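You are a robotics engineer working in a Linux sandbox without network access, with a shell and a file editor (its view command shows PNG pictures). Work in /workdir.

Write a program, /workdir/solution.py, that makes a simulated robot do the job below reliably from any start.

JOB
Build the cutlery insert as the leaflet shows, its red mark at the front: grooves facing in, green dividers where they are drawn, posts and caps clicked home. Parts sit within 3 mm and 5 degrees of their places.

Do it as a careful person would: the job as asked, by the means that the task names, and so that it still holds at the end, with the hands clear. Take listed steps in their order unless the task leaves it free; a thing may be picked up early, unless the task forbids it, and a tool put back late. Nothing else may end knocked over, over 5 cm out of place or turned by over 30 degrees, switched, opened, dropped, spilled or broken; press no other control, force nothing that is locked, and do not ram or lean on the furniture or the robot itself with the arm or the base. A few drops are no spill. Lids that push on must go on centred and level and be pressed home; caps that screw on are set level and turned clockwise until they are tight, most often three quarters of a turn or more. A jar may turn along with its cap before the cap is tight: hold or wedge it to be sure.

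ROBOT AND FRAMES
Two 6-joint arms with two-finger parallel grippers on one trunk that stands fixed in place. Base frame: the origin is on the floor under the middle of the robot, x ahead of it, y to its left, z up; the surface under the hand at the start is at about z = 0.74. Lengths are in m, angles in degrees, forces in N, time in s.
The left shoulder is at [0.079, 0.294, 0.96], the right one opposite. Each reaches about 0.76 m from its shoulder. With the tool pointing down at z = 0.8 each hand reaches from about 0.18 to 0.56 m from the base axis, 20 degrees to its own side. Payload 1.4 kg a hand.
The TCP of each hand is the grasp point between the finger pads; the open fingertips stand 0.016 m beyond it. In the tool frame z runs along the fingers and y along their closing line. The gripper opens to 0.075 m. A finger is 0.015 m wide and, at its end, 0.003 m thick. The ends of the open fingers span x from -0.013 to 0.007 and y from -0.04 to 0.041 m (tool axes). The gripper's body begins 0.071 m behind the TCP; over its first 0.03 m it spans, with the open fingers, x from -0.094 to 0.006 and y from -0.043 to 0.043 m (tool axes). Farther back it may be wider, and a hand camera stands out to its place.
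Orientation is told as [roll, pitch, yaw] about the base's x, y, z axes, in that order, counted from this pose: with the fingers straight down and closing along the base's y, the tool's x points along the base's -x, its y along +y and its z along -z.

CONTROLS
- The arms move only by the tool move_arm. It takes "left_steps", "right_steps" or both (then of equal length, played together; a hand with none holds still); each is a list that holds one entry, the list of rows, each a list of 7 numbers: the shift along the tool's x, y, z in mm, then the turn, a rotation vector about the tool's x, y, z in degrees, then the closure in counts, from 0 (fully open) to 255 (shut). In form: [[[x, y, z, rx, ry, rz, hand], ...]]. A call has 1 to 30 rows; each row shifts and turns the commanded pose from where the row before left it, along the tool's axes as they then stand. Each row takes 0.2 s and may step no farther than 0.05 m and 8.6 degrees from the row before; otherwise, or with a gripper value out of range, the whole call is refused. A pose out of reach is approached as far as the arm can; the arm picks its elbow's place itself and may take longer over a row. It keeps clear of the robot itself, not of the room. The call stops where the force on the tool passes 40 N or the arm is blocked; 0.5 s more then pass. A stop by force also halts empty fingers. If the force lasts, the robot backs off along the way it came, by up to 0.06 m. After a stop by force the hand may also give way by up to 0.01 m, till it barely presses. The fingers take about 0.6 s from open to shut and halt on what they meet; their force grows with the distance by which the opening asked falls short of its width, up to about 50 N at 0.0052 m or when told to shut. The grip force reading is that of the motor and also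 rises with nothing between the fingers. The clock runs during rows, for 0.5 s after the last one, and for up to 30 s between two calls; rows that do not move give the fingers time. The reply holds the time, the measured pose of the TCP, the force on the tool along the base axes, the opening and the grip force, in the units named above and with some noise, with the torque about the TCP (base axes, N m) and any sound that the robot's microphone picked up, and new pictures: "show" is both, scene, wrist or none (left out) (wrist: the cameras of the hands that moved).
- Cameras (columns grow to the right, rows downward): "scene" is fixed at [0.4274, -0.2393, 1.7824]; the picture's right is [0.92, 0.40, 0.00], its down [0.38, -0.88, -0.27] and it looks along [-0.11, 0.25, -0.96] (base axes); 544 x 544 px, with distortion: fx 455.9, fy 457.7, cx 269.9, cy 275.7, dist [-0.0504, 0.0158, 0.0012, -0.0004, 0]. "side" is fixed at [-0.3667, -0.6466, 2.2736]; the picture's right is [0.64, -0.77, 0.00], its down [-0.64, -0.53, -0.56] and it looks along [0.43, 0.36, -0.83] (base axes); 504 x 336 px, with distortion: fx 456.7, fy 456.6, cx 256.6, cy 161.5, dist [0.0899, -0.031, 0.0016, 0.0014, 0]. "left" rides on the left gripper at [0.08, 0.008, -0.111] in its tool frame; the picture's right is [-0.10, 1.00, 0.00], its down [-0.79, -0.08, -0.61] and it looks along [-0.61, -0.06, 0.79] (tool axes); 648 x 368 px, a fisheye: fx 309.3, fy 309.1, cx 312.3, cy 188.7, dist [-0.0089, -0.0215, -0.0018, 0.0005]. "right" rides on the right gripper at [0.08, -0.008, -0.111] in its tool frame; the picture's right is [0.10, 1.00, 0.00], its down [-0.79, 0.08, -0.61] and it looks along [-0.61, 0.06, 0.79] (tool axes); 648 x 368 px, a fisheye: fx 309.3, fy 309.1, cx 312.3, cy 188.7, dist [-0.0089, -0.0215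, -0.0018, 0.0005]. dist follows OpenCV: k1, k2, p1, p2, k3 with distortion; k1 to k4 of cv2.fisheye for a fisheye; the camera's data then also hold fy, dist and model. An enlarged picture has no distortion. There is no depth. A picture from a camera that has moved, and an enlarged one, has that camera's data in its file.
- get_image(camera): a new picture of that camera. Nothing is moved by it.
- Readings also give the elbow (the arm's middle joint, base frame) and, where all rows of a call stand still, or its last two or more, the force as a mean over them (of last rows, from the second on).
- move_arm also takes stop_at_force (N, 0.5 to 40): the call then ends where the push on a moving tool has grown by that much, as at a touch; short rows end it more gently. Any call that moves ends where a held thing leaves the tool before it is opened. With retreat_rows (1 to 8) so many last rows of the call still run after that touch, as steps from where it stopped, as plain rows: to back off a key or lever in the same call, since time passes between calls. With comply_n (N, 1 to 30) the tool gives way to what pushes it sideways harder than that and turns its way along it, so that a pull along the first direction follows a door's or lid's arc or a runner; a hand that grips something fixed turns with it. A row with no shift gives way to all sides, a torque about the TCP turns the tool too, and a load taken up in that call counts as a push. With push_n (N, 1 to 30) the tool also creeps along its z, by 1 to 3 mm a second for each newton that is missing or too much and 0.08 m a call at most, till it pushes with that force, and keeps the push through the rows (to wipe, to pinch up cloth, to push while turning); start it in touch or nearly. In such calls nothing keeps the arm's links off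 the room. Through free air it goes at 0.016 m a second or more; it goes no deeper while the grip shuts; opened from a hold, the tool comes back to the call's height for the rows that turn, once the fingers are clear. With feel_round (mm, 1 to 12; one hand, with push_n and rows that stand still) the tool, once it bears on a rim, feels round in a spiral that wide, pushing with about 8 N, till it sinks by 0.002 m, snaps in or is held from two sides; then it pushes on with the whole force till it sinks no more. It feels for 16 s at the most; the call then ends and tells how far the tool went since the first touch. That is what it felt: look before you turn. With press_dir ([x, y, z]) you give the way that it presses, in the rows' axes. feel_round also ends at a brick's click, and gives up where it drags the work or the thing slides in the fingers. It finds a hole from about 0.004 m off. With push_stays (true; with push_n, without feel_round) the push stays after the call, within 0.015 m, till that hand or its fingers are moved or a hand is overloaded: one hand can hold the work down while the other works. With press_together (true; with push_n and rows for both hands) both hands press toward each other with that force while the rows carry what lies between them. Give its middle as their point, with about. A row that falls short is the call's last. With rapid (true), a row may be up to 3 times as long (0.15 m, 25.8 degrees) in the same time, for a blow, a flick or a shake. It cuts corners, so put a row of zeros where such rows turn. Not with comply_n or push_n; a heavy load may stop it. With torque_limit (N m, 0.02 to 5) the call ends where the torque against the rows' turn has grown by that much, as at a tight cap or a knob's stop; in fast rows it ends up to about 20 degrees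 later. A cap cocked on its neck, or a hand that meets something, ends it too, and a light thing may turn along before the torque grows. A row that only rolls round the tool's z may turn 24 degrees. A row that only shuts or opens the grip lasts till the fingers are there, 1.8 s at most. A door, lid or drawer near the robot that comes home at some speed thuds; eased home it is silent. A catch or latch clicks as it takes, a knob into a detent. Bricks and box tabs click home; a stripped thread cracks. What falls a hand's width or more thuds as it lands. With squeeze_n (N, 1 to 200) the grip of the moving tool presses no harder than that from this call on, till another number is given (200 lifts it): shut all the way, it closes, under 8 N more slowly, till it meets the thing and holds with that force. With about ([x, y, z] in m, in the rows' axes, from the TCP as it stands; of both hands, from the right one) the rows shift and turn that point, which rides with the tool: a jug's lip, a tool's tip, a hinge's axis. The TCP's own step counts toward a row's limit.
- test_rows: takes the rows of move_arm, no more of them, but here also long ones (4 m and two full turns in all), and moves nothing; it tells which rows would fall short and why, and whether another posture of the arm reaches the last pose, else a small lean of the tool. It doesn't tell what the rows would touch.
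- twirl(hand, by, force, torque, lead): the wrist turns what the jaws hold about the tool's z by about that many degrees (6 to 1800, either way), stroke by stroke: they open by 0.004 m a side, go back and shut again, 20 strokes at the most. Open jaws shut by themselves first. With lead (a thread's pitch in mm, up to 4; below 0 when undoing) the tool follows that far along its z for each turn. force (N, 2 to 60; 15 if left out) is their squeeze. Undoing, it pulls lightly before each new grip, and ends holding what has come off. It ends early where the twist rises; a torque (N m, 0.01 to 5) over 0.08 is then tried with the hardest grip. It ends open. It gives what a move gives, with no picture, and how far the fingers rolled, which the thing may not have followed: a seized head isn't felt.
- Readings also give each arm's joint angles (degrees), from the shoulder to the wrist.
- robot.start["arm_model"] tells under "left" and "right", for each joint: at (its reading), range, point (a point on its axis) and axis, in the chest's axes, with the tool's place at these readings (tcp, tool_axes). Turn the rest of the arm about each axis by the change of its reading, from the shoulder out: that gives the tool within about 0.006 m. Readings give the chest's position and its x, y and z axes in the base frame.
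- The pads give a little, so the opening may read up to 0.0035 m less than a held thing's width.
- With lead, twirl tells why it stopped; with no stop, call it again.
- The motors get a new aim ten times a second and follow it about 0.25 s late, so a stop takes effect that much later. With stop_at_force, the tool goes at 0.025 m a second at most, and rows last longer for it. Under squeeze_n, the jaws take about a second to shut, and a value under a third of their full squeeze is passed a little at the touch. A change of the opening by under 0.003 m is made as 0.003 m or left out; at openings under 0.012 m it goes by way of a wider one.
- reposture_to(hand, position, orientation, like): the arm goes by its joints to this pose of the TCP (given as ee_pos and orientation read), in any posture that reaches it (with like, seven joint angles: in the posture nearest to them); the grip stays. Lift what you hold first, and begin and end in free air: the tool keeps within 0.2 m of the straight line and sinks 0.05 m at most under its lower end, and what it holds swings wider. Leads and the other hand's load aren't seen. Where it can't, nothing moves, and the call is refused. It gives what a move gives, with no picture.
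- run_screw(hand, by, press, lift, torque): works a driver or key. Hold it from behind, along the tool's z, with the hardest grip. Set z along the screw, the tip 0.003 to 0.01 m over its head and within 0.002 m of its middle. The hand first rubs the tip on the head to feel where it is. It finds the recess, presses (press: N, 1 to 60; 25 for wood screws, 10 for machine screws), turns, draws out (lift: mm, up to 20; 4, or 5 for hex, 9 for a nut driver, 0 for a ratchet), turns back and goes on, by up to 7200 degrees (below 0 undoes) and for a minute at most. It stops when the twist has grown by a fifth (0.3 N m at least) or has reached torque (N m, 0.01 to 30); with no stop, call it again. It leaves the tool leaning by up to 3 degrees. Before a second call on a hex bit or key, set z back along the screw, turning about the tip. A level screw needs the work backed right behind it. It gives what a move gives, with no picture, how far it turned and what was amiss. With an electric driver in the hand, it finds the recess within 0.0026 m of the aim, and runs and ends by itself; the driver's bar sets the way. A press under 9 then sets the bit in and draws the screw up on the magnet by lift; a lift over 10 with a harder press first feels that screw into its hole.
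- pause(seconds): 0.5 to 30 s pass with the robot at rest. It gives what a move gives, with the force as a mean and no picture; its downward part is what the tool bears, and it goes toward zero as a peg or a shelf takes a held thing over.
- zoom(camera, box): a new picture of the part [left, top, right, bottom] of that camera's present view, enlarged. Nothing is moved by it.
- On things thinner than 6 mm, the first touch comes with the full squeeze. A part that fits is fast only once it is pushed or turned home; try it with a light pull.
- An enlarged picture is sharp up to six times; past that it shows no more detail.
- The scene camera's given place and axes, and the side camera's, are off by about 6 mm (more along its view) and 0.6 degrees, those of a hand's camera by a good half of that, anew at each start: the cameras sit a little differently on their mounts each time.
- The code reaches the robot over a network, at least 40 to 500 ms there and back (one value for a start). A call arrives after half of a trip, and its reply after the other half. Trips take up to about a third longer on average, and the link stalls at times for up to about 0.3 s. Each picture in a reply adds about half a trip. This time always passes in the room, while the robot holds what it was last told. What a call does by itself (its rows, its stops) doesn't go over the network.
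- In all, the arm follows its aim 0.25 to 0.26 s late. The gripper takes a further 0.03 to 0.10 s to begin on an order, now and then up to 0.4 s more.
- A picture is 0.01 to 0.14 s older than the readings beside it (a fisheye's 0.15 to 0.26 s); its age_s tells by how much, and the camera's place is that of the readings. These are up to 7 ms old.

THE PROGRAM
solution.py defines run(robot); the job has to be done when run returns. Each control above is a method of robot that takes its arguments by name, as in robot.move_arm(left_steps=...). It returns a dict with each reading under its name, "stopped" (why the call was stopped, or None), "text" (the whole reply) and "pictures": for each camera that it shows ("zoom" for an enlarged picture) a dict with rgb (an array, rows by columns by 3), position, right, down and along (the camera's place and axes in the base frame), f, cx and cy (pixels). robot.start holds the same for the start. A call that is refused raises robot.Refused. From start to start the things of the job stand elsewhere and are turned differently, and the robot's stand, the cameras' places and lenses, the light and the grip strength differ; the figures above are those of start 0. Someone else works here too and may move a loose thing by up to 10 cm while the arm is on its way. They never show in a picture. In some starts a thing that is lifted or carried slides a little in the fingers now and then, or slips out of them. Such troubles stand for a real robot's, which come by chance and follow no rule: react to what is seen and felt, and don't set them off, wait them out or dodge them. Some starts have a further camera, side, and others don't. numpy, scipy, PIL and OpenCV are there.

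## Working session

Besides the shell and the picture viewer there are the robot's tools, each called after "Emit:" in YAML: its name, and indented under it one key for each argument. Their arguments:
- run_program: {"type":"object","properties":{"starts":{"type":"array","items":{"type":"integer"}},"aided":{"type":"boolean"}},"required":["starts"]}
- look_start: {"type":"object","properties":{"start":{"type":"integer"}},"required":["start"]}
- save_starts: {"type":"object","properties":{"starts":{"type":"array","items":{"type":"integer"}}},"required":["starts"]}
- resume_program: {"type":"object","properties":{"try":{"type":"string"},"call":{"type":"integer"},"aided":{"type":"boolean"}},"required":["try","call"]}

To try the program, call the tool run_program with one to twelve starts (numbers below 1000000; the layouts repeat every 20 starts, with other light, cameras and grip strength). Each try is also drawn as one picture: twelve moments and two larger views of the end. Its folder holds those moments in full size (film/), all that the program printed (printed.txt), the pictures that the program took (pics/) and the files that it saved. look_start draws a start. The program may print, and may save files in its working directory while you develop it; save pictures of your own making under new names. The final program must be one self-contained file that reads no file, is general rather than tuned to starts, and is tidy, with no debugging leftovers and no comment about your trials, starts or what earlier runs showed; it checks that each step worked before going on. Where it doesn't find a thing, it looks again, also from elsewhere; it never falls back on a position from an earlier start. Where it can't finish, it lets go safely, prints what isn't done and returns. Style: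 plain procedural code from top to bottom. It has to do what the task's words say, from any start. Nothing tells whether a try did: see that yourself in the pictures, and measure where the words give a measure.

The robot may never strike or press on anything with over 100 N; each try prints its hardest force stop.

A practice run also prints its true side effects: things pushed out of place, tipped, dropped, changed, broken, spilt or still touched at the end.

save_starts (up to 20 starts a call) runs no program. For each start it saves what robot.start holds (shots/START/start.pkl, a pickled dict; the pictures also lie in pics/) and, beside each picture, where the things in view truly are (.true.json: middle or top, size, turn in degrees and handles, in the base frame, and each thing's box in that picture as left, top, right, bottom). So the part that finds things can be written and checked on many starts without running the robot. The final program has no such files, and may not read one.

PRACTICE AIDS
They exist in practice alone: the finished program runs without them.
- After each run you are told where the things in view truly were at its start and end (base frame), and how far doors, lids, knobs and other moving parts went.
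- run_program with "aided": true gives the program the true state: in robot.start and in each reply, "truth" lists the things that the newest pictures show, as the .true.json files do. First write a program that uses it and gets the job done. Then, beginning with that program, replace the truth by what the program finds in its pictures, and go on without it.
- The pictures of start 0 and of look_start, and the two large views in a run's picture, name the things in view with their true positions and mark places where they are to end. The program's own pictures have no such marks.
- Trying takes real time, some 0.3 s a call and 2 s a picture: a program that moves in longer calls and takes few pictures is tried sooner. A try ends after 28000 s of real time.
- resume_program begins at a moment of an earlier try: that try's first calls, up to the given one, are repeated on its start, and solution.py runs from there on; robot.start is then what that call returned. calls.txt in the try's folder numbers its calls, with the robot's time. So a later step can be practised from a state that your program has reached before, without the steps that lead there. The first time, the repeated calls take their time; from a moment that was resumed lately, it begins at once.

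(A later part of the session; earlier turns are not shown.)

```bash
cd /workdir && cat src/60*.py src/65*.py src/70*.py
```

```text
# ---------------------------------------------------------------- looking

OUT_OF_VIEW = np.array([-60., 0, 95, 70, 90, 0])
GOOD_FIT = 0.25


def box_corners(frame, x, y, z):
    return apply(frame, np.array(list(product(x, y, z))))


def standing_parts():
    return [part for part in world.parts if all(part is not arm.part for arm in world.arms.values())]


def find_kit():
    """Finds the kit in the scene camera's picture; this ties the kit's frame to the robot's."""
    for arm in world.arms.values():
        follow(arm, joint_path(arm, [arm.q, OUT_OF_VIEW]))
    given, best = camera_frame(world.cameras['scene']), (0, None)
    for x, y in product((0.46, 0.36, 0.56), (0, 0.12, -0.12)):
        world.base = inv(pose((x, y, 0.752)))
        view = enlarge('scene', world.base @ given, box_corners(np.eye(4), (-0.24, 0.24), (-0.42, 0.42), (0,)))
        for doubt in (spread(55, 45, 10, 0.4, 0.4, 3), spread(8, 8, 12, 0.5, 0.5, 1)):
            shift, _, score = align([view], world.parts, np.eye(4), np.diag(doubt ** 2))
            view.frame = inv(shift) @ view.frame
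        best = max(best, (score, view.frame), key=lambda option: option[0])
        if score > 0.35:
            break
    if best[0] < GOOD_FIT:
        raise Trouble('the kit is not to be seen')
    world.scene = best[1]
    kit, eye = given @ inv(world.scene), given[:3, 3]
    origin = eye + (kit[:3, 3] - eye) * (0.752 - eye[2]) / (kit[2, 3] - eye[2])
    world.base = inv(pose(origin, turn('z', np.arctan2(kit[1, 0], kit[0, 0]) / DEG)))


def place_camera(arm, view, widen):
    """Learns from a view of the kit where that hand truly is. Tells whether the view pinned it down."""
    arm.doubt[LOCAL, LOCAL] += np.diag(spread(0.2, 0.2, 0.2, 0.05, 0.05, 0.05) ** 2)
    slopes = camera_slopes(arm)
    shift, doubt, score = align([view], standing_parts(), view.frame, slopes @ arm.doubt @ slopes.T * widen)
    if score > GOOD_FIT:
        learn_camera(arm, inv(shift) @ view.frame, doubt + np.diag(spread(0.05, 0.05, 0.05, 0.015, 0.015, 0.015) ** 2))
    return score > GOOD_FIT and np.diag(doubt)[:3].max() < (0.8 * MM) ** 2


def look(arm, points=None):
    """A picture from a hand's camera, of these points or of what is near the fingers, fitted to the kit."""
    frame = true_camera(arm)
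    view = enlarge(arm.hand, frame, apply(frame, [(-0.6, -0.53, 1), (0.6, 0.17, 1)]) if points is None else points)
    if not place_camera(arm, view, 2):
        frame = true_camera(arm)
        place_camera(arm, enlarge(arm.hand, frame, apply(frame, [(-1.3, -0.7, 1), (1.3, 0.5, 1)])), 4)
    view.frame, view.robot = true_camera(arm), robot_solids()
    if arm.part:
        arm.part.pose = true_tool(arm) @ arm.held
    return view


def tool_frame(position, yaw=0, tilt=0):
    """A tool frame with the fingers down, turned about the vertical and tilted about their closing line."""
    return pose(position, turn('z', yaw) @ turn('y', -np.asarray(tilt)) @ DOWN)


def watch_post(arm):
    """Joint readings at which the hand is out of the other's way and its camera sees the plate from the side."""
    s = SIDE[arm.hand]
    x, height, tilt = (v.ravel() for v in np.meshgrid((-0.12, -0.08, -0.04, 0), (0.26, 0.23, 0.2), (42, 38)))
    q = joints_for(arm, tool_frame(np.c_[x, 0 * x + 0.3 * s, height], -s * np.arctan2(0.3, -x) / DEG, tilt))
    return q[np.argmax(np.minimum(joint_room(q), 5))]


PLATE_ROOM = box_corners(np.eye(4), (-0.14, 0.14), (-0.17, 0.17), (0, 0.11))


def watch(arm):
    if norm(arm.q - watch_post(arm)) > 12:
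        travel(arm, watch_post(arm))
    return look(arm, PLATE_ROOM)


def fit_fingertips(arm, view):
    """How far the open fingertips lie from where the view should show them, and how well they fit."""
    outline = np.array([[(7, 6.1, -9.5), (7, 1.5, 15.5)], [(5, 0.2, 16.5), (-8, 0.2, 16.5)], [(-10, 0.2, 15.2), (-27, 0.3, -7)]])
    edges = np.concatenate([(outline * MM + (0, arm.opening / 2, 0)) * (1, side, 1) for side in (-1, 1)])
    view.robot = view.robot[:0]
    tool = view.frame @ inv(arm.mount)
    fingers = SimpleNamespace(pose=tool, slack=np.zeros(6), shape=SimpleNamespace(edges=edges, solids=view.robot))
    shift, _, score = align([view], [fingers], view.frame, np.diag(spread(3, 3, 4.5, 0.01, 0.01, 0.01) ** 2))
    return (inv(tool) @ shift @ tool)[:3, 3], score


def measure_fingertips(arm):
    """Corrects the camera's place on the hand from a picture of the open fingertips over the white plate."""
    for yaw in (25, 5, 45):
        travel(arm, joints_for(arm, tool_frame((-0.07, 0.06 * SIDE[arm.hand], 0.08), -yaw * SIDE[arm.hand], 15)))
        tips = box_corners(true_tool(arm), (-0.03, 0.025), (-0.055, 0.055), (0, 0.02))
        error, score = fit_fingertips(arm, enlarge(arm.hand, true_tool(arm) @ arm.mount, tips))
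        note('tips', arm.hand, -error / MM, round(score, 2), world.robot.z)
        if score > 0.6:
            arm.mount = pose(-error) @ arm.mount
            arm.errors[MOUNT][:3] = arm.doubt[MOUNT, :] = arm.doubt[:, MOUNT] = 0
            arm.doubt[MOUNT, MOUNT] = np.diag(spread(0.5, 0.5, 0.5, 0.4, 0.4, 0.4) ** 2)
            arm.doubt[LOCAL, LOCAL] += np.diag(spread(3, 3, 3, 0.3, 0.3, 0.3) ** 2)
            return


def start_up(robot):
    world.robot, world.reply, world.cameras = robot, robot.start, robot.start['pictures']
    world.arms = {hand: new_arm(hand, robot.start) for hand in SIDE}
    world.parts = [new_part('plate', np.eye(4))] + [
        new_part(kind, frame, 9 if kind == 'post' else 13) for kind in RACKS for frame in RACKS[kind]]
    world.base = inv(pose((0.46, 0, 0.752)))


# ---------------------------------------------------------------- finding loose parts

HUNT = 0.11
SURE_FIT = (0.5, 0.68)
TABLE_TILES = [box_corners(np.eye(4), (-0.29, 0.22), (y - 0.17, y + 0.17), (0,)) for y in (0, -0.28, 0.28)]


def part_room(part, frame, margin):
    x, y = part.shape.half + margin
    return box_corners(frame, (-x, x), (-y, y), (-margin, part.shape.top + margin))


def view_from(camera, points):
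    return enlarge(camera, world.scene, points) if camera == 'scene' else look(world.arms[camera], points)


def free_view(camera):
    """Brings the arms to where that camera sees the table."""
    for arm in world.arms.values():
        if arm.hand == camera:
            watch(arm)
        elif camera == 'scene' and norm(arm.q - OUT_OF_VIEW) > 12:
            travel(arm, OUT_OF_VIEW)


def views_round(points):
    """These points as the scene camera sees them, and the nearer hand from two sides."""
    free_view('scene')
    views, middle = [view_from('scene', points)], points.mean(0)
    arm = min(world.arms.values(), key=lambda arm: norm(middle - shoulder(arm)))
    ahead = middle - shoulder(arm)
    for side in (-1, 1):
        swing, tilt = np.array(list(product(range(40, -1, -10), range(-20, 51, 5)))).T
        tools = tool_frame(middle, np.arctan2(ahead[1], ahead[0]) / DEG + side * swing, tilt) @ pose((0.03, 0, -0.19))
        costs = strain(arm, tools) + abs(tilt - 10) / 20 - swing / 10
        costs[clearance(tools, hand_dots(75), None) < 0.02] = np.inf
        if costs.min() < np.inf:
            travel(arm, joints_for(arm, tools[costs.argmin()]))
            views.append(look(arm, points))
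    return views


def fit_part(part, views, guesses, least=GOOD_FIT):
    """Corrects a part's pose from the views. Each guess is a pose, a pivot and a doubt. Tells whether it was found."""
    best, found = least, part.pose
    for part.pose, pivot, doubt in guesses:
        shift, _, score = align(views, [part], pivot, np.diag(doubt ** 2))
        if score > best:
            best, found = score + 0.06, shift @ part.pose
        if score > max(least, 0.5):
            break
    part.pose = found
    return best > least


def ground(x, y):
    """The height of the plate, the board or the table."""
    return np.select([(abs(x) < 0.122) & (abs(y) < 0.152), (x > -0.14) & (x < 0.193) & (abs(y) < 0.375)], [0.01, 0], -0.012)


def resting_turns(kind):
    """A coarse choice of the ways in which a loose part can stand, lean or lie."""
    if kind == 'cap':
        return [np.eye(3)] + [turn('z', yaw) @ turn('y', pitch) for yaw, pitch in product(range(0, 360, 45), (30, 60, 90))]
    if kind == 'post':
        return [turn('z', yaw) @ turn('y', pitch) @ turn('z', spin)
                for yaw, pitch, spin in product(range(0, 360, 15), (0, 25, 50, 70, 90), (0, 45))]
    step, pitches = (12, (0, -30, 30)) if kind == 'green divider' else (3, (0,))
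    return [turn('z', yaw) @ turn('y', pitch) @ turn('x', roll)
            for yaw, pitch, roll in product(range(0, 180, step), pitches, np.arange(-90, 90, 22.5))]


def forget_known(view):
    """Makes the view blind to the edges of the parts whose places are known."""
    known = np.zeros(view.tone.shape[:2], np.uint8)
    pieces = to_pixels(view.picture, apply(inv(view.frame), visible_edges(view, world.parts, np.eye(4))[0]))
    cv2.polylines(known, np.round(pieces).astype(np.int32), False, 1, 3)
    view.known, view.maps = known > 0, {}


def overlaps(part, frame):
    """Whether the part would reach deep into a known one."""
    points = apply(frame, part.shape.middle + 0.7 * (part.shape.dots - part.shape.middle))
    return min((apply(inv(one.pose), points) @ one.shape.hull[:, :3].T + one.shape.hull[:, 3]).max(1).min()
               for one in world.parts) < -2.5 * MM


def likely_places(view, part, near, count):
    """Resting poses round a point at which the view shows edges like those of the part, the likeliest first."""
    body, step = part.shape, 0.003 if part.kind == 'cap' else 0.005
    x, y = np.mgrid[-HUNT:HUNT:step, -HUNT:HUNT:step] + np.reshape(near[:2], (2, 1, 1))
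    floor, to_camera = np.stack([x, y, ground(x, y)], -1).reshape(-1, 3), inv(view.frame)
    grid = apply(to_camera, floor).astype(np.float32)
    nearness = edge_nearness(view, max(round(0.6 * step * view.picture['f'] / np.median(grid[:, 2])), 2))
    lengths = np.cumsum(norm(body.edges[:, 1] - body.edges[:, 0], axis=1))
    edges = body.edges[np.searchsorted(lengths, np.linspace(0, 0.999, 130) * lengths[-1])]
    points = edges[:, 0] + (np.arange(130) * 0.618 % 1)[:, None] * (edges[:, 1] - edges[:, 0])
    found = []
    for rotation in resting_turns(part.kind):
        rest = pose(-rotation @ body.middle * (1, 1, 0) - (0, 0, (body.dots @ rotation[2]).min()), rotation)
        middle = pose(floor.mean(0)) @ rest
        shown = ~hidden(apply(inv(middle), view.frame[:3, 3]), points, body.solids)
        ends = to_pixels(view.picture, apply(to_camera @ middle, edges[shown]))
        ways = np.round(np.arctan2(*((ends[:, 1] - ends[:, 0]) * (-1, 1)).T) / np.pi * 12).astype(int) % 12
        pixels = to_pixels(view.picture, grid[:, None] + (apply(rest, points[shown]) @ to_camera[:3, :3].T).astype(np.float32))
        columns, rows = np.moveaxis(np.clip(pixels + 0.5, 0, view.size - 1).astype(np.int32), -1, 0)
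        score = nearness[ways, rows, columns].mean(-1).reshape(x.shape)
        peaks = np.flatnonzero(score == cv2.dilate(score, np.ones((5, 5))))
        found += [(score.flat[i], pose(floor[i]) @ rest) for i in peaks[np.argsort(-score.flat[peaks])[:4]]]
    places = []
    for _, frame in sorted(found, key=lambda option: -option[0]):
        alike = sum(norm(apply(frame, body.middle) - apply(place, body.middle)) < 0.012 for place in places)
        if len(places) < count and alike < 3 and not overlaps(part, frame):
            places.append(frame)
    return places


def settle(part, views, frame, doubt):
    """The score and the pose of the part's best fit to the views near a pose."""
    for scale in (1, 0.3):
        part.pose = frame
        pivot = pose(apply(frame, part.shape.middle), frame[:3, :3])
        shift, _, score = align(views, [part], pivot, np.diag((doubt * scale) ** 2))
        frame = shift @ frame
    return (0 if overlaps(part, frame) else score), frame


def locate(part, views, near):
    """The score and the pose of the part's best fit to the views round a point."""
    for view in views:
        forget_known(view)
    sway = min(0.5 / part.shape.half[0], 12)
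    fits = [(0, None)]
    for view in views:
        for frame in likely_places(view, part, near, 8):
            fits.append(settle(part, views, frame, spread(7, 7, 7, 12, sway, sway)))
    note([round(float(f[0]), 2) for f in fits[1:]])
    return max(fits, key=lambda fit: fit[0])


def face_grooves(wall, view):
    """Turns a wall's pose round if the view shows its grooves on the other side."""
    fit_part(wall, [view], [(wall.pose, wall.pose, spread(1, 1, 0.3, 0.3, 0.1, 0.2))])
    edges, scores = wall.shape.edges, []
    grooves = edges[(abs(edges[..., 0]) < wall.shape.half[0] - 0.01).all(1) & (np.ptp(edges[..., 0], axis=1) < 0.015)]
    frames = [wall.pose, wall.pose @ pose(rotation=turn('z', 180))]
    for wall.pose in frames:
        wall.shape = SimpleNamespace(**dict(vars(wall.shape), edges=grooves))
        scores.append(search([view], [wall], wall.pose, np.diag(spread(0.5, 0.2, 0.1, 0.1, 0.02, 0.05) ** 2), 100)[1])
    note('grooves', np.round(scores, 2))
    wall.shape = SHAPES[wall.kind]
    wall.pose = wall.home.frame = wall.home.frame @ pose(rotation=turn('z', 180 * (scores[1] > scores[0] + 0.1)))


def hunt(kind, near, guesses=()):
    """A part of this kind that is not yet known: at a guessed pose, near a point or anywhere, by one camera after another."""
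    hulls = [part.shape.hull @ inv(part.pose) for part in world.parts if part.kind == kind]
    tiles = [box_corners(pose(near * np.array((1, 1, 0))), (-0.13, 0.13), (-0.17, 0.17), (0,))] + TABLE_TILES
    for camera, tile in product(('scene', *SIDE), [None] + tiles):
        free_view(camera)
        fits = [(SURE_FIT[kind == 'cap'], None)]
        for frame in guesses if tile is None else likely_places(view_from(camera, tile), kind, 6):
            part = new_part(kind, frame)
            eye = world.scene if camera == 'scene' else true_camera(world.arms[camera])
            if not hidden(eye[:3, 3], apply(frame, part.shape.dots.mean(0)[None]), hulls)[0]:
                view = view_from(camera, part_room(part, frame, 0.02))
                doubt = spread(3, 3, 0.3, 0.1, 0.1, 0.1) if kind == 'cap' else spread(4, 4, 0.5, 0.5, 0.5, 4)
                shift, _, score = align([view], [part], pose(frame[:3, 3]), np.diag(doubt ** 2))
                fits.append((score, shift @ frame))
                if score > 0.8:
                    break
        score, frame = max(fits, key=lambda fit: fit[0])
        if frame is not None:
            note('! found', kind, camera, round(score, 2), mmdeg(untwist(frame)).round())
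            return frame
    raise Trouble(f'a {kind} is not to be found')


def find_again(part):
    """Looks for a part that may have been moved or dropped."""
    world.parts = [one for one in world.parts if one is not part]
    part.pose = hunt(part.kind, part.pose[:3, 3], [part.home.frame])
    world.parts.append(part)
    error = offset(part.pose, part.home.frame)
    if norm(error[:3]) > 6 * MM or norm(error[3:]) > 8 * DEG and part.kind != 'cap':
        part.home = place_for(part.pose)
        if 'wall' in part.kind and part.pose[2, 2] > 0.9:
            face_grooves(part, view_from('scene', part_room(part, part.pose, 0.01)))
    elif part.kind != 'cap' or part.home.entry:
        part.pose = part.home.frame
# ---------------------------------------------------------------- choosing a hand and a grip

DETOUR = 6


def opening_for(width):
    return min(width + 22, 75)


@lru_cache
def grip_sets(kind):
    """For each width by which a part can be held: the tool frames in the part's frame, and how little each is liked."""
    def grips(width, yaws, offsets, tilts, height, pad):
        yaw, along, tilt = np.array(list(product(yaws, offsets, tilts)), float).T
        tools = tool_frame(np.c_[along, 0 * along, 0 * along + height] * MM, yaw, tilt) @ pose(-np.array(pad) * MM)
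        if kind == 'cap':
            tools[:, :3, 3] -= turn('z', yaw)[..., 0] * (8 - tilt[:, None] / 9) * MM
        points = np.array([apply(tool, hand_dots(opening_for(width))) for tool in tools])
        free = (points @ body.hull[:, :3].T + body.hull[:, 3]).max(2).min(1) > 4 * MM
        return width, tools[free], ((along / 50) ** 2 + ((tilt - 10) / 25) ** 2 + 1.5 * (width > 50))[free]

    body = SHAPES[kind]
    length, thickness = np.round(2 * body.half / MM)
    if kind == 'post':
        return [grips(thickness, range(0, 360, 90), (0,), range(0, 56, 5), 30, (-2, 0, 6))]
    if kind == 'cap':
        return [grips(thickness, range(0, 360, 15), (0,), range(0, 46, 5), 2.5, (7, 0, 16))]
    offsets = [at for at in (0, -12, 12, -34, 34, -68, 68, -98, 98) if abs(at) < length / 2 - 18]
    sets = [grips(thickness, (0, 180), offsets, range(-20, 41, 5), 38, (-2, 0, 8))]
    if length < 70:
        sets.append(grips(length, (90, 270), (0,), range(0, 46, 5), 42, (-2, 0, 10)))
    return sets


def leaned(frame, lean):
    """A frame tipped toward the robot about its own origin."""
    return pose(frame[:3, 3], turn('y', -lean) @ frame[:3, :3])


def strain(arm, tools):
    """How awkward these tool frames are for the arm: nothing, more, or endless where they are out of reach."""
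    q = joints_for(arm, tools)
    to_limit = np.minimum(q - LIMITS[0], LIMITS[1] - q).min(-1)
    reached = (joint_room(q) > 0) & (to_limit > 3) & (SIDE[arm.hand] * tools[..., 1, 3] > -0.16)
    return np.where(reached, (np.maximum(62 - q[..., 2], 0) / 12) ** 2 + np.maximum(8 - to_limit, 0) / 2, np.inf)


def ways_to_hold(part, start):
    """The hands, widths, grips and costs with which the part can be taken from a pose. Setbacks bring other grips in."""
    ways = [(arm, arm.width, inv(arm.held)[None], np.zeros(1)) for arm in world.arms.values() if arm.part is part]
    if ways and start is part.pose:
        return ways
    ways, random = [], np.random.default_rng(world.setbacks)
    for arm, (width, grips, dislike) in product(world.arms.values(), grip_sets(part.kind)):
        costs = dislike + np.maximum(strain(arm, start @ grips), strain(arm, raised(start, 0.028) @ grips))
        costs += max(world.setbacks - 1, 0) * random.uniform(0, 3, len(grips))
        some = np.flatnonzero(costs < np.inf)
        some = some[clearance(raised(start, 0.003) @ grips[some], hand_dots(opening_for(width)), part) > 2.5 * MM]
        ways += [(arm, width, grips[some], costs[some])] if len(some) else []
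    return ways


def best_carry(part, start, place):
    """The easiest way for one hand to take the part from a pose to a place, or None."""
    options = []
    for (arm, width, grips, taking), angle, lean in product(ways_to_hold(part, start), place.turns, place.leans):
        end = place.frame @ pose(rotation=turn('z', angle))
        mouth = leaned(raised(end, place.entry), lean)
        release = mouth if lean else raised(end, place.entry / 2 * (width > 50))
        placing = np.maximum(strain(arm, raised(mouth, 0.02) @ grips), strain(arm, release @ grips))
        costs = taking + 1.5 * placing + (3 + lean / 3) * (lean > 0)
        options += [SimpleNamespace(cost=cost, arm=arm, grip=grip, width=width, end=end, mouth=mouth, release=release,
                                    lean=lean, place=place) for cost, grip in zip(costs, grips) if cost < np.inf]
    for carry in sorted(options, key=lambda option: option.cost)[:400]:
        tool = raised(carry.release, 0.003) @ carry.grip
        if clearance(tool[None], hand_dots(opening_for(carry.width)), part)[0] > 2.5 * MM:
            return carry
    return None


def is_free(place, part):
    """Whether a slot or hole is empty, or a spot on the open has room for the part."""
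    gaps = [norm(p.pose[:3, 3] - place.frame[:3, 3]) for p in standing_parts()[1:]]
    if place.entry:
        return min(gaps) > 0.02
    return min(gaps) > 0.05 and clearance(raised(place.frame, 0.02)[None], part.shape.dots, part)[0] > 0.015


def best_route(parts, place, stations=()):
    """The part to take and its first carry on the easiest way to the place, by way of a station if need be."""
    routes = [(carry.cost, part, carry) for part in parts for carry in [best_carry(part, part.pose, place)] if carry]
    if min([route[0] for route in routes], default=np.inf) > DETOUR:
        for station in filter(lambda station: is_free(station, parts[0]), stations):
            second = best_carry(parts[0], station.frame, place)
            for part in parts if second else ():
                first = best_carry(part, part.pose, station)
                if first:
                    routes.append((first.cost + second.cost + DETOUR, part, first))
    if not routes:
        raise Trouble(f'no hand can bring a {parts[0].kind} to its place')
    return min(routes, key=lambda route: route[0])[1:]
```

```bash
cd /workdir && cat src/80*.py src/85*.py src/90*.py
```

```text
# ---------------------------------------------------------------- taking and placing a part

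AIMS = 0.9 * MM * np.array([(0, 0), (0, 0), (1, 0), (-1, 0), (0, 1), (0, -1), (1, 1), (-1, -1), (1, -1), (-1, 1),
                            (2, 0), (-2, 0), (0, 2), (0, -2)])


def both_views(arm, part):
    """The part as the idle hand and this hand see it."""
    return [look(other(arm), part_room(part, raised(part.pose, -0.02), 0.06)), look(arm)]


def check_hold(arm):
    """Measures with both hands' cameras how the part lies in the fingers."""
    part, doubts = arm.part, (spread(1.2, 0.7, 1.2, 1, 1.5, 1), spread(5, 1.5, 5, 3, 8, 3), spread(12, 1, 12, 2, 20, 2))
    if arm.opening < 2 * MM:
        raise Trouble(f'the {part.kind} has slipped out of the fingers')
    if not fit_part(part, both_views(arm, part), [(part.pose, true_tool(arm), doubt) for doubt in doubts]):
        raise Trouble(f'the {part.kind} is not to be seen in the fingers')
    arm.held = inv(true_tool(arm)) @ part.pose


def check_place(arm, part):
    """Measures where a part stands: with this hand's camera, and with the others if it is hidden from that."""
    views, doubts = [], (spread(1, 1, 0.3, 0.7, 0.7, 1.5), spread(5, 5, 0.3, 0.7, 0.7, 1.5))
    for camera in (arm.hand, other(arm).hand, 'scene'):
        views.append(view_from(camera, part_room(part, part.pose, 0.06)) if views else look(arm))
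        if sum(len(visible_edges(view, [part], np.eye(4))[0]) for view in views) >= 20:
            if fit_part(part, views, [(part.pose, part.pose, doubt) for doubt in doubts], 0.4):
                return
            raise Trouble(f'the {part.kind} is not where it was')


def take(part, carry):
    arm = carry.arm
    watch(other(arm))
    set_fingers(arm, opening_for(carry.width))
    travel(arm, joints_for(arm, raised(part.pose @ carry.grip, part.shape.top - carry.grip[2, 3] + 0.03)))
    check_place(arm, part)
    glide(arm, part.pose @ carry.grip)
    look(arm)
    steer(arm, part.pose @ carry.grip, np.eye(4), np.diag(1 / spread(1, 1, 1.2, 1.5, 1.5, 1.5)))
    set_fingers(arm, 0)
    note('gripped', round(arm.opening / MM, 1), mmdeg(untwist(inv(part.pose @ carry.grip) @ true_tool(arm))))
    if abs(arm.opening / MM - carry.width + 1.5) > 3.5:
        raise Trouble(f'the fingers missed the {part.kind}')
    error = untwist(inv(true_tool(arm)) @ part.pose @ carry.grip)
    arm.part, arm.width, arm.held = part, carry.width, twist(error * (1, 0, 1, 0, 1, 0)) @ inv(carry.grip)
    glide(arm, raised(true_tool(arm), 0.028), 0.006)
    check_hold(arm)


def height_over(part, frame):
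    """How far the higher end of the part stands above a frame."""
    half = part.shape.half[0]
    return apply(part.pose, [(-half, 0, 0), (half, 0, 0)])[:, 2].max() - frame[2, 3]


def land(arm, mouth, depth):
    """Lines the held part up over the mouth and lowers it by the shoulder alone."""
    half = arm.part.shape.half[0]
    down = point_slopes(arm, arm.held[:3, 3])[:3, 1]
    shear = np.eye(6)
    shear[:2, 2] = -down[:2] / down[2]
    axes = np.kron(np.eye(2), turn('z', -np.arctan2(mouth[1, 0], mouth[0, 0]) / DEG))
    weights = np.diag(1 / spread(0.55, 0.55, 1.8, 1.2, min(1.2, 0.07 / half), min(1.2, 0.035 / half))) @ axes @ shear
    if arm.part.kind == 'cap':
        weights[5] = 0
    hover = pose(down / down[2] * (4 * MM + half / 100 + 5 * MM * norm(mouth[:2, 2]))) @ mouth
    for _ in range(4):
        if steer(arm, hover, arm.held, weights):
            break
        look(arm)
    note('hover', axes @ shear @ mmdeg(offset(mouth, arm.part.pose)), arm.q.round())
    for extra in (0, 0.003, 0.005):
        follow(arm, [arm.q + np.eye(6)[1] * (mouth[2, 3] - depth - extra - arm.part.pose[2, 3]) / down[2]], False)
        note('landed', round(-height_over(arm.part, mouth) / MM, 1), mmdeg(offset(mouth, arm.part.pose)), world.reply[arm.hand + '_contact_force'])
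        if height_over(arm.part, mouth) < -0.6 * depth:
            break


def enter(carry):
    """Brings the held part's lower end into its slots or hole, aiming a little aside if it lands on the rim."""
    arm, depth = carry.arm, min(carry.place.entry * 0.8, 7 * MM)
    for aim in AIMS:
        glide(arm, raised(carry.mouth, 0.007) @ inv(arm.held))
        check_hold(arm)
        land(arm, pose((*aim, 0)) @ carry.mouth, depth)
        check_hold(arm)
        note('seen in', round(-height_over(arm.part, carry.mouth) / MM, 1), mmdeg(offset(carry.mouth, arm.part.pose)))
        if height_over(arm.part, carry.mouth) < -0.36 * depth:
            return
        glide(arm, raised(true_tool(arm), 0.016), 0.006, False)
        check_hold(arm)
    raise Trouble(f'the {arm.part.kind} does not go in')


def lead_for_push(arm, point, slant=0):
    """By how much each joint has to be led for a point of the tool to push down with a newton, and a little ahead."""
    force = np.r_[slant * true_tool(arm)[:2, 2], -1]
    return force @ point_slopes(arm, point)[:3] / DEG / STIFFNESS


def press(arm, point, forces):
    """Gives short pushes with a point of the tool, each harder than the last. Tells whether something snapped home."""
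    start, lead, snaps = arm.q, lead_for_push(arm, point, 0.3), world.snaps
    for force in forces:
        rows = rows_needed(untwist(inv(links(arm.hand, start)[6]) @ links(arm.hand, start + lead * force)[6]) * 1.05)
        ramp = [start + lead * f for f in np.linspace(0, force, max(rows, 4) + 1)]
        with suppress(Trouble):  # a far push may count as a blocked arm, which ends it as well
            send(arm, ramp[1:] + ramp[::-1])
        note('pressed', force, rows, world.snaps > snaps, world.reply[arm.hand + '_contact_force'], (arm.q - start).round(1))
        if world.snaps > snaps:
            break
    return world.snaps > snaps


def right_up(carry):
    """Stands a leaning part up in the mouths of its slots between loosening fingers, so that it slides in."""
    arm, tool = carry.arm, true_tool(carry.arm)
    close_up(arm.part); part = arm.part
    arm.part = None
    near = -np.sign(tool[0, 1])
    tip = apply(tool, np.array([-1, near * carry.width / 2, 16]) * MM)
    push = carry.end[0, 3] - carry.width / 2 * MM + 1.5 * MM - tip[0]

    def step(share, tilt):
        opening = max(carry.width, 10) + 13 * share
        return opening, pose(tip + (push * share, 0, 0), turn('y', -tilt * share) @ tool[:3, :3]) @ pose(
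            np.array([1, -near * opening / 2, -16]) * MM)

    tilt = min(range(0, 21, 2), key=lambda tilt: strain(arm, step(1, tilt)[1]) + tilt / 2)
    for share in (0.25, 0.5, 0.75, 1):
        opening, goal = step(share, tilt)
        set_fingers(arm, opening)
        glide(arm, goal, 0.003, False)
        note('right_up', tilt, round(push / MM), mmdeg(offset(goal, true_tool(arm))), arm.q.round())
        close_up(part)
    steer(arm, goal, np.eye(4), np.diag(1 / spread(1, 3, 3, 3, 3, 3)))


def put(part, carry):
    arm, place = carry.arm, carry.place
    travel(arm, joints_for(arm, raised(carry.mouth, 0.02) @ inv(arm.held)))
    check_hold(arm)
    if not place.entry:
        glide(arm, raised(carry.end, 0.004) @ inv(arm.held))
        look(arm)
        steer(arm, raised(carry.end, 0.004), arm.held, np.diag(1 / spread(2, 2, 2, 0.7, 0.7, 4)))
        glide(arm, raised(carry.end, -0.001) @ inv(arm.held), 0.005, False)
    else:
        snaps = world.snaps
        enter(carry)
        if carry.lean:
            right_up(carry)
        elif part.kind not in CLICKING:
            glide(arm, raised(carry.release, -0.002) @ inv(arm.held), 0.005, False)
        elif place.final:
            part.clicked = world.snaps > snaps or press(arm, arm.held[:3, 3], (20, 26, 32))
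    note('seated', mmdeg(offset(carry.end, part.pose)), world.reply[arm.hand + '_contact_force'])
    arm.part, part.home = None, place_for(carry.end, place.entry / MM, final=place.final)
    set_fingers(arm, opening_for(carry.width))
    tool = true_tool(arm)
    glide(arm, raised(tool, max(part.pose[2, 3] + part.shape.top + 0.03 - tool[2, 3], 0.005)))
    check_put(arm, part)


def check_put(arm, part):
    """Measures where a part has come to rest."""
    last, end = part.pose, part.home.frame
    part.pose, loose, wide = end, spread(2, 2, 3, 2, 2, 2), spread(3, 3, 12, 6, 5, 3)
    close = spread(0.5, 0.5, 2, 0.5, 0.6, 0.3) if part.home.entry else spread(1.5, 1.5, 0.5, 0.3, 0.3, 1.5)
    if not fit_part(part, both_views(arm, part), [(end, end, close), (last, last, loose), (end, end, wide), (last, last, wide)], 0.35):
        raise Trouble(f'the {part.kind} is not where it was put')
    note('put', part.kind, mmdeg(offset(part.pose, end)))


def move(part, carry):
    checkpoint()
    note('carry', part.kind, carry.arm.hand, round(carry.cost, 1), 'lean', carry.lean, 'w', carry.width, 'grip', carry.grip[:3, 3] / MM, Rotation.from_matrix(carry.grip[:3, :3] @ DOWN).as_euler('ZYX', True), 'to', carry.end[:2, 3] / MM)
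    world.busy = part
    if not carry.arm.part:
        take(part, carry)
    put(part, carry)


# ---------------------------------------------------------------- working with the shut fingertips

def plan_touch(part, way=(0, 0, 0)):
    """The handiest way to bring the fingertips down on the part's top, or behind its far rim to draw it some way.

    A post is touched with its stud between them. Gives the arm, the point of its tool that touches and the
    tool's frames over the part, at it and at the end of the way; or None.
    """
    options, stud = [], part.kind == 'post'
    top = apply(part.pose, (0, 0, part.shape.top - stud * MM))
    for arm, yaw, tilt, roll, beyond in product(world.arms.values(), (0, -15, 15), range(2, 58, 5),
                                                (0,) if stud else (0, -90, 90), (22, 19, 17) if any(way) else (0,)):
        ahead = top - shoulder(arm)
        heading = np.arctan2(ahead[1], ahead[0]) / DEG + yaw
        tip = np.array([-1 if roll else 6 - 2.5 * stud, np.sign(roll) * 3, 16]) * MM
        tool = tool_frame(top + turn('z', heading)[:, 0] * beyond * MM, heading, tilt)
        tool = tool @ pose(rotation=turn('z', -roll)) @ pose(-tip)
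        tools = pose([(0, 0, 0.02), (0, 0, -beyond * MM / 6), np.add(way, (0, 0, -beyond * MM / 6))]) @ tool
        cost = strain(arm, tools).max() + (tilt / 30) ** 2 + abs(yaw) / 30 + abs(roll) / 90 - beyond / 2
        if cost < np.inf and turn('z', heading)[:, 0] @ way <= -0.5 * norm(way):
            options.append((cost, arm, tip, tools))
    for _, arm, tip, tools in sorted(options, key=lambda option: option[0]):
        if clearance(raised(tools, 0.003), hand_dots(0), part).min() > 1.5 * MM:
            return arm, tip, tools
    return None


def touch(part, way=(0, 0, 0)):
    """Brings the shut fingertips to the part. Gives the arm and the point of its tool that touches."""
    plan, world.busy = plan_touch(part, way), part
    if not plan:
        raise Trouble(f'no fingertip reaches the {part.kind}')
    (arm, tip, tools), top = plan, apply(part.pose, (0, 0, part.shape.top))
    note('touch', part.kind, arm.hand, joints_for(arm, tools[1]).round(), (apply(tools[1], tip) - top) / MM)
    watch(other(arm))
    set_fingers(arm, 14 if part.kind == 'post' else 0)
    travel(arm, joints_for(arm, tools[0]))
    check_place(arm, part)
    shift = pose(apply(part.pose, (0, 0, part.shape.top)) - top)
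    hover = raised(shift @ tools[0], -0.016)
    glide(arm, hover)
    look(arm)
    if part.kind == 'post':
        steer(arm, raised(hover, -0.006), np.eye(4), np.diag(1 / spread(1, 1, 1.3, 3, 3, 3)))
        set_fingers(arm, 0)
        note('stud', arm.opening / MM, mmdeg(offset(shift @ tools[1], true_tool(arm))))
        if abs(arm.opening - 6 * MM) > 3 * MM:
            raise Trouble("the fingers missed the post's stud")
    else:
        steer(arm, hover, np.eye(4), np.diag(1 / spread(1, 1, 2, 3, 3, 3)))
        glide(arm, raised(shift @ tools[1], -0.002), 0.004, False)
    return arm, tip


def drag(cap, way):
    """Draws a cap over the board with the fingertips on its far rim."""
    checkpoint()
    arm, tip = touch(cap, way)
    start = true_tool(arm)
    close_up(cap)
    push = 1.5 * lead_for_push(arm, tip)
    shares = np.linspace(0, 1, int(norm(way) / 0.005) + 2)
    follow(arm, [joints_for(arm, pose(way * share) @ start) + push for share in shares], False)
    moved = apply(true_tool(arm), tip) - apply(start, tip)
    note('dragged', way / MM, moved / MM, world.reply[arm.hand + '_contact_force'])
    close_up(cap)
    glide(arm, raised(true_tool(arm), 0.025), 0.006, False)
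    guesses = [pose(moved * (share, share, 0)) @ cap.pose for share in (1, 0.7, 0.4, 0)]
    if not fit_part(cap, both_views(arm, cap), [(guess, guess, spread(5, 5, 0.1, 0.1, 0.1, 0.1)) for guess in guesses]):
        raise Trouble('the cap is not where it was drawn')
    cap.home = place_for(cap.pose)
    note('cap at', cap.pose[:3, 3] / MM)


# ---------------------------------------------------------------- the caps and the leaflet

def flat_picture(view, frame, x, y):
    """What the view shows on a grid in a frame's xy plane."""
    pixels = to_pixels(view.picture, apply(inv(view.frame) @ frame, np.stack([x, y, 0 * x], -1))).astype(np.float32)
    return cv2.remap(view.tone, pixels[..., 0], pixels[..., 1], cv2.INTER_LINEAR)


ANY_TURN = range(0, 360, 15)
PARKING = [place_for(spot(*at), 0, ANY_TURN) for at in [(-178, y, -12) for y in (-180, -110, -40, 40, 110, 180)]
           + [(140, y, 0) for y in (-275, -205, 205, 270)]]


def shoulder_distance(frame):
    return min(norm((frame[:3, 3] - shoulder(arm))[:2]) for arm in world.arms.values())


def park(cap):
    """Carries a cap to a free spot near the robot, or draws it to where it can be taken. Tells whether there was a way."""
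    spots = [place for place in PARKING if shoulder_distance(place.frame) < 0.56 and is_free(place, cap)]
    carries = [carry for place in spots for carry in [best_carry(cap, cap.pose, place)] if carry]
    if carries:
        move(cap, min(carries, key=lambda carry: carry.cost + norm(carry.end[:3, 3] - cap.pose[:3, 3]) + 2 * (carry.end[0, 3] > 0)))
        return True
    options = []
    for goal in [spot(146, y) for y in range(-160, 161, 20)]:
        way = (goal[:3, 3] - cap.pose[:3, 3]) * (1, 1, 0)
        costs = [carry.cost for place in spots[::2] for carry in [best_carry(cap, goal, place)] if carry]
        options += [(min(costs) + norm(way) / 0.012, way)] if costs else []
    for _, way in sorted(options, key=lambda option: option[0]):
        if not holder() and plan_touch(cap, way):
            drag(cap, way)
            return True
    return False


def gather_caps():
    """Parks one more cap that is in the way, or that no hand could take once the walls stand. Tells if there was none."""
    caps = [part for part in world.parts if part.kind == 'cap' and not part.home.final]
    caps = [cap for cap in caps if shoulder_distance(cap.home.frame) > 0.575 or (abs(cap.home.frame[:2, 3]) < (0.14, 0.17)).all()]
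    caps.sort(key=lambda cap: (cap is not world.busy, shoulder_distance(cap.pose)))
    return not any(park(cap) for cap in caps if not holder() or holder().part is cap)


def read_leaflet(view):
    """The places of the green dividers in the leaflet's drawing from above, or None if the view doesn't show them."""
    scale, step = 0.281, 0.5
    x, y = np.mgrid[-30:120:step, -270:10:step] * MM
    u, v = np.mgrid[-130:130:step / scale, -160:160:step / scale]
    walls = (abs(u) < 113) & (abs(v) < 143) & ((abs(u) > 103) | (abs(v) > 133))
    posts = np.hypot(abs(u) - 108, abs(v) - 138) < 14
    pales = (abs(u) < 103) & (abs(v) < 80) & (abs((v + 34.5) % 69 - 34.5) < 5)
    drawing = cv2.GaussianBlur(-np.maximum(walls | posts, 0.5 * pales).astype(np.float32), (0, 0), 1)
    matches = []
    for angle in range(-6, 7):
        picture = flat_picture(view, pose((0.222, -0.135, 0), turn('z', angle)) @ pose((-0.222, 0.135, 0)) @ LEAFLET, x, y)
        matches.append((*cv2.minMaxLoc(cv2.matchTemplate(picture[..., 0], drawing, cv2.TM_CCOEFF_NORMED))[1::2], picture))
    likeness, (column, row), picture = max(matches, key=lambda match: match[0])
    light, _, green = np.moveaxis(picture[row:row + u.shape[0], column:column + u.shape[1]], 2, 0)
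    ink, slots = green - light, list(product((52, 0, -52), (103.5, 34.5, -34.5, -103.5)))
    marks = np.array([np.median(ink[(abs(u - a) < 3) & (abs(v - b) < 20)]) - np.median(ink[(abs(abs(u - a) - 22) < 6) & (abs(v - b) < 20)])
                      for a, b in slots])
    order = np.argsort(-marks)
    note('leaflet', round(likeness, 2), marks)
    if likeness > 0.6 and marks[order[4]] > 0.15 and marks[order[5]] < 0.4 * marks[order[4]]:
        return [slots[i] for i in sorted(order[:5])]
    return None


def green_places():
    """Reads from the leaflet where the green dividers go, counted from the plate's red mark."""
    x, y = np.meshgrid((-0.118, -0.116, 0.116, 0.118), (-0.006, 0, 0.006))
    _, warm, green = flat_picture(view_from('scene', box_corners(np.eye(4), x[0], y[:, 0], (0.01,))), pose((0, 0, 0.01)), x, y).T
    facing = -np.sign(((warm - green) * x.T).sum())
    for camera in ('scene', *SIDE):
        free_view(camera)
        slots = read_leaflet(view_from(camera, box_corners(LEAFLET, (-0.03, 0.12), (-0.27, 0.01), (0,))))
        if slots:
            return sorted(((x * facing, y * facing) for x, y in slots), reverse=True)
    raise Trouble('the leaflet cannot be read')


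# ---------------------------------------------------------------- the job

def seat(part):
    """Presses a part home with the fingertips if it stands proud or has not clicked."""
    end, clicking = part.home.frame, part.kind in CLICKING
    for forces in ((24, 31, 37), (32, 38, 44), (38, 44, 48), None):
        proud = height_over(part, end)
        if proud < 1.8 * MM and (part.clicked or not clicking) or proud < 0.8 * MM and not forces:
            break
        if not forces:
            raise Trouble(f'the {part.kind} does not go home')
        arm, tip = touch(part)
        if not clicking:
            glide(arm, raised(true_tool(arm), min(-(part.pose - end)[2, 3], 0)), 0.004, False)
        part.clicked = press(arm, tip, forces if clicking else (7,)) or part.clicked
        if part.kind == 'post':
            set_fingers(arm, 20)
        glide(arm, raised(true_tool(arm), 0.025 + proud), 0.006, False)
        check_put(arm, part)
    part.pose, part.slack, part.done = end, spread(0.3, 0.3, 0.2, 0.3, 0.1, 0.15), True


def fit_in(kind, place, stations=()):
    """One step toward having a part of this kind at home in that place. Tells whether it is."""
    if any(part.done and norm(part.pose[:3, 3] - place.frame[:3, 3]) < 0.01 for part in world.parts): return True
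    parts = [part for part in world.parts if part.kind == kind and not part.done]
    for part in parts:
        if part.home.final and not holder():
            seat(part)
            return True
    if holder():
        parts, stations = [holder().part], [*stations, holder().part.home]
    if kind != 'cap' or gather_caps():
        move(*best_route(parts, place, stations))
    return False


def back_off():
    """Lifts the hands clear. Fingers that hold nothing for sure are opened first."""
    for arm in world.arms.values():
        if arm.opening < 2 * MM:
            arm.part = None
        with suppress(Trouble):
            if not arm.part and arm.closure == 255 and arm.opening > 2 * MM:
                set_fingers(arm, opening_for(arm.opening / MM))
            lowest = (arm.part.pose if arm.part else raised(true_tool(arm), -0.016))[2, 3]
            if lowest < 0.075:
                glide(arm, raised(true_tool(arm), 0.08 - lowest), 0.008, False)


def recover():
    """After a setback: lifts the hands clear and finds the part that was being handled."""
    back_off()
    if holder():
        check_hold(holder())
    elif world.busy and not world.busy.done:
        find_again(world.busy)


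def persist(step, *arguments):
    """Repeats a step until it tells that all is done, recovering from what goes wrong on the way."""
    world.setbacks, world.busy, troubled = 0, None, False
    for _ in range(30):
        try:
            if troubled:
                recover()
            troubled = False
            if step(*arguments):
                return
        except Trouble as trouble:
            note('! trouble', trouble)
            world.setbacks, troubled = world.setbacks + 1, True
            if world.setbacks > 6:
                raise
    raise Trouble('the work does not get on')


def build(greens):
    corners, quarters, either = ((108, -138), (108, 138), (-108, -138), (-108, 138)), (0, 90, 180, 270), (0, 180)
    holes = [place_for(spot(x, y, 10), 9, quarters) for x, y in corners[2:]]
    on_plate = [place_for(spot(x, y, 10, yaw)) for x, y, yaw in product((-65, -45, -25, 0), (-35, 0, 35), range(-135, 136, 15))]
    grooves = [place_for(spot(0, -69, 10), 50, either)]
    near_grooves = [place_for(spot(-52, y, 10, 90), 50, either) for y in (-103.5, -34.5, 34.5)]
    leans = range(0, 25, 4)
    for x, y in corners:
        persist(fit_in, 'post', place_for(spot(x, y, 10), 9, quarters, True), holes * (x > 0))
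    world.parts[0].slack = spread(1, 1, 0.2, 0, 0, 0.1)  # from here on the posts are the finer marks
    persist(fit_in, 'long wall', place_for(spot(108, 0, 10, 90), 50, (0,), True, leans), on_plate)
    persist(fit_in, 'long wall', place_for(spot(-108, 0, 10, -90), 50, (0,), True), on_plate)
    persist(fit_in, 'short wall', place_for(spot(0, -138, 10, 0), 50, (0,), True), on_plate)
    persist(fit_in, 'short wall', place_for(spot(0, 138, 10, 180), 50, (0,), True), on_plate)
    for y in (69, 0, -69):
        persist(fit_in, 'pale divider', place_for(spot(0, y, 10), 50, either, True), grooves * (y > -69))
    for x, y in greens:
        persist(fit_in, 'green divider', place_for(spot(x, y, 10, 90), 50, either, True, leans), near_grooves)
    for x, y in corners:
        persist(fit_in, 'cap', place_for(spot(x, y, 60.7), 6.5, ANY_TURN, True))


def survey():
    """Finds the caps and the walls' grooved sides, and gets to know the hands. Gives the green dividers' places."""
    for wall in [part for part in world.parts if 'wall' in part.kind]:
        face_grooves(wall, view_from('scene', part_room(wall, wall.pose, 0.01)))
    for y in (-0.1, -0.1, 0.1, 0.1):
        world.parts.append(new_part('cap', hunt('cap', (0.15, y, 0))))
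    greens = green_places()
    for arm in world.arms.values():
        watch(arm)
        measure_fingertips(arm)
        watch(arm)
    return greens


def let_go():
    """Puts down what a hand still holds, and brings both hands clear."""
    back_off()
    if holder():
        with suppress(Trouble):
            move(*best_route([holder().part], holder().part.home))
    arm = holder()
    if arm:
        drops = np.arange(0, 0.3, 0.002)
        room = clearance(pose(np.outer(drops, (0, 0, -1))) @ arm.part.pose, arm.part.shape.dots, arm.part)
        with suppress(Trouble):
            glide(arm, raised(true_tool(arm), -drops[np.argmax(room < 0.001)]), 0.006, False)
        arm.part = None
        back_off()
    for arm in world.arms.values():
        with suppress(Trouble):
            travel(arm, OUT_OF_VIEW)


def run(robot):
    start_up(robot)
    try:
        find_kit()
        greens = survey()
        persist(gather_caps)
        build(greens)
    except Trouble as trouble:
        missing = {kind: count - sum(part.done for part in world.parts if part.kind == kind) for kind, count in COUNTS.items()}
        print(f'Stopped, as {trouble}. Not fitted:', ', '.join(f'{count} x {kind}' for kind, count in missing.items() if count))
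    let_go()
```

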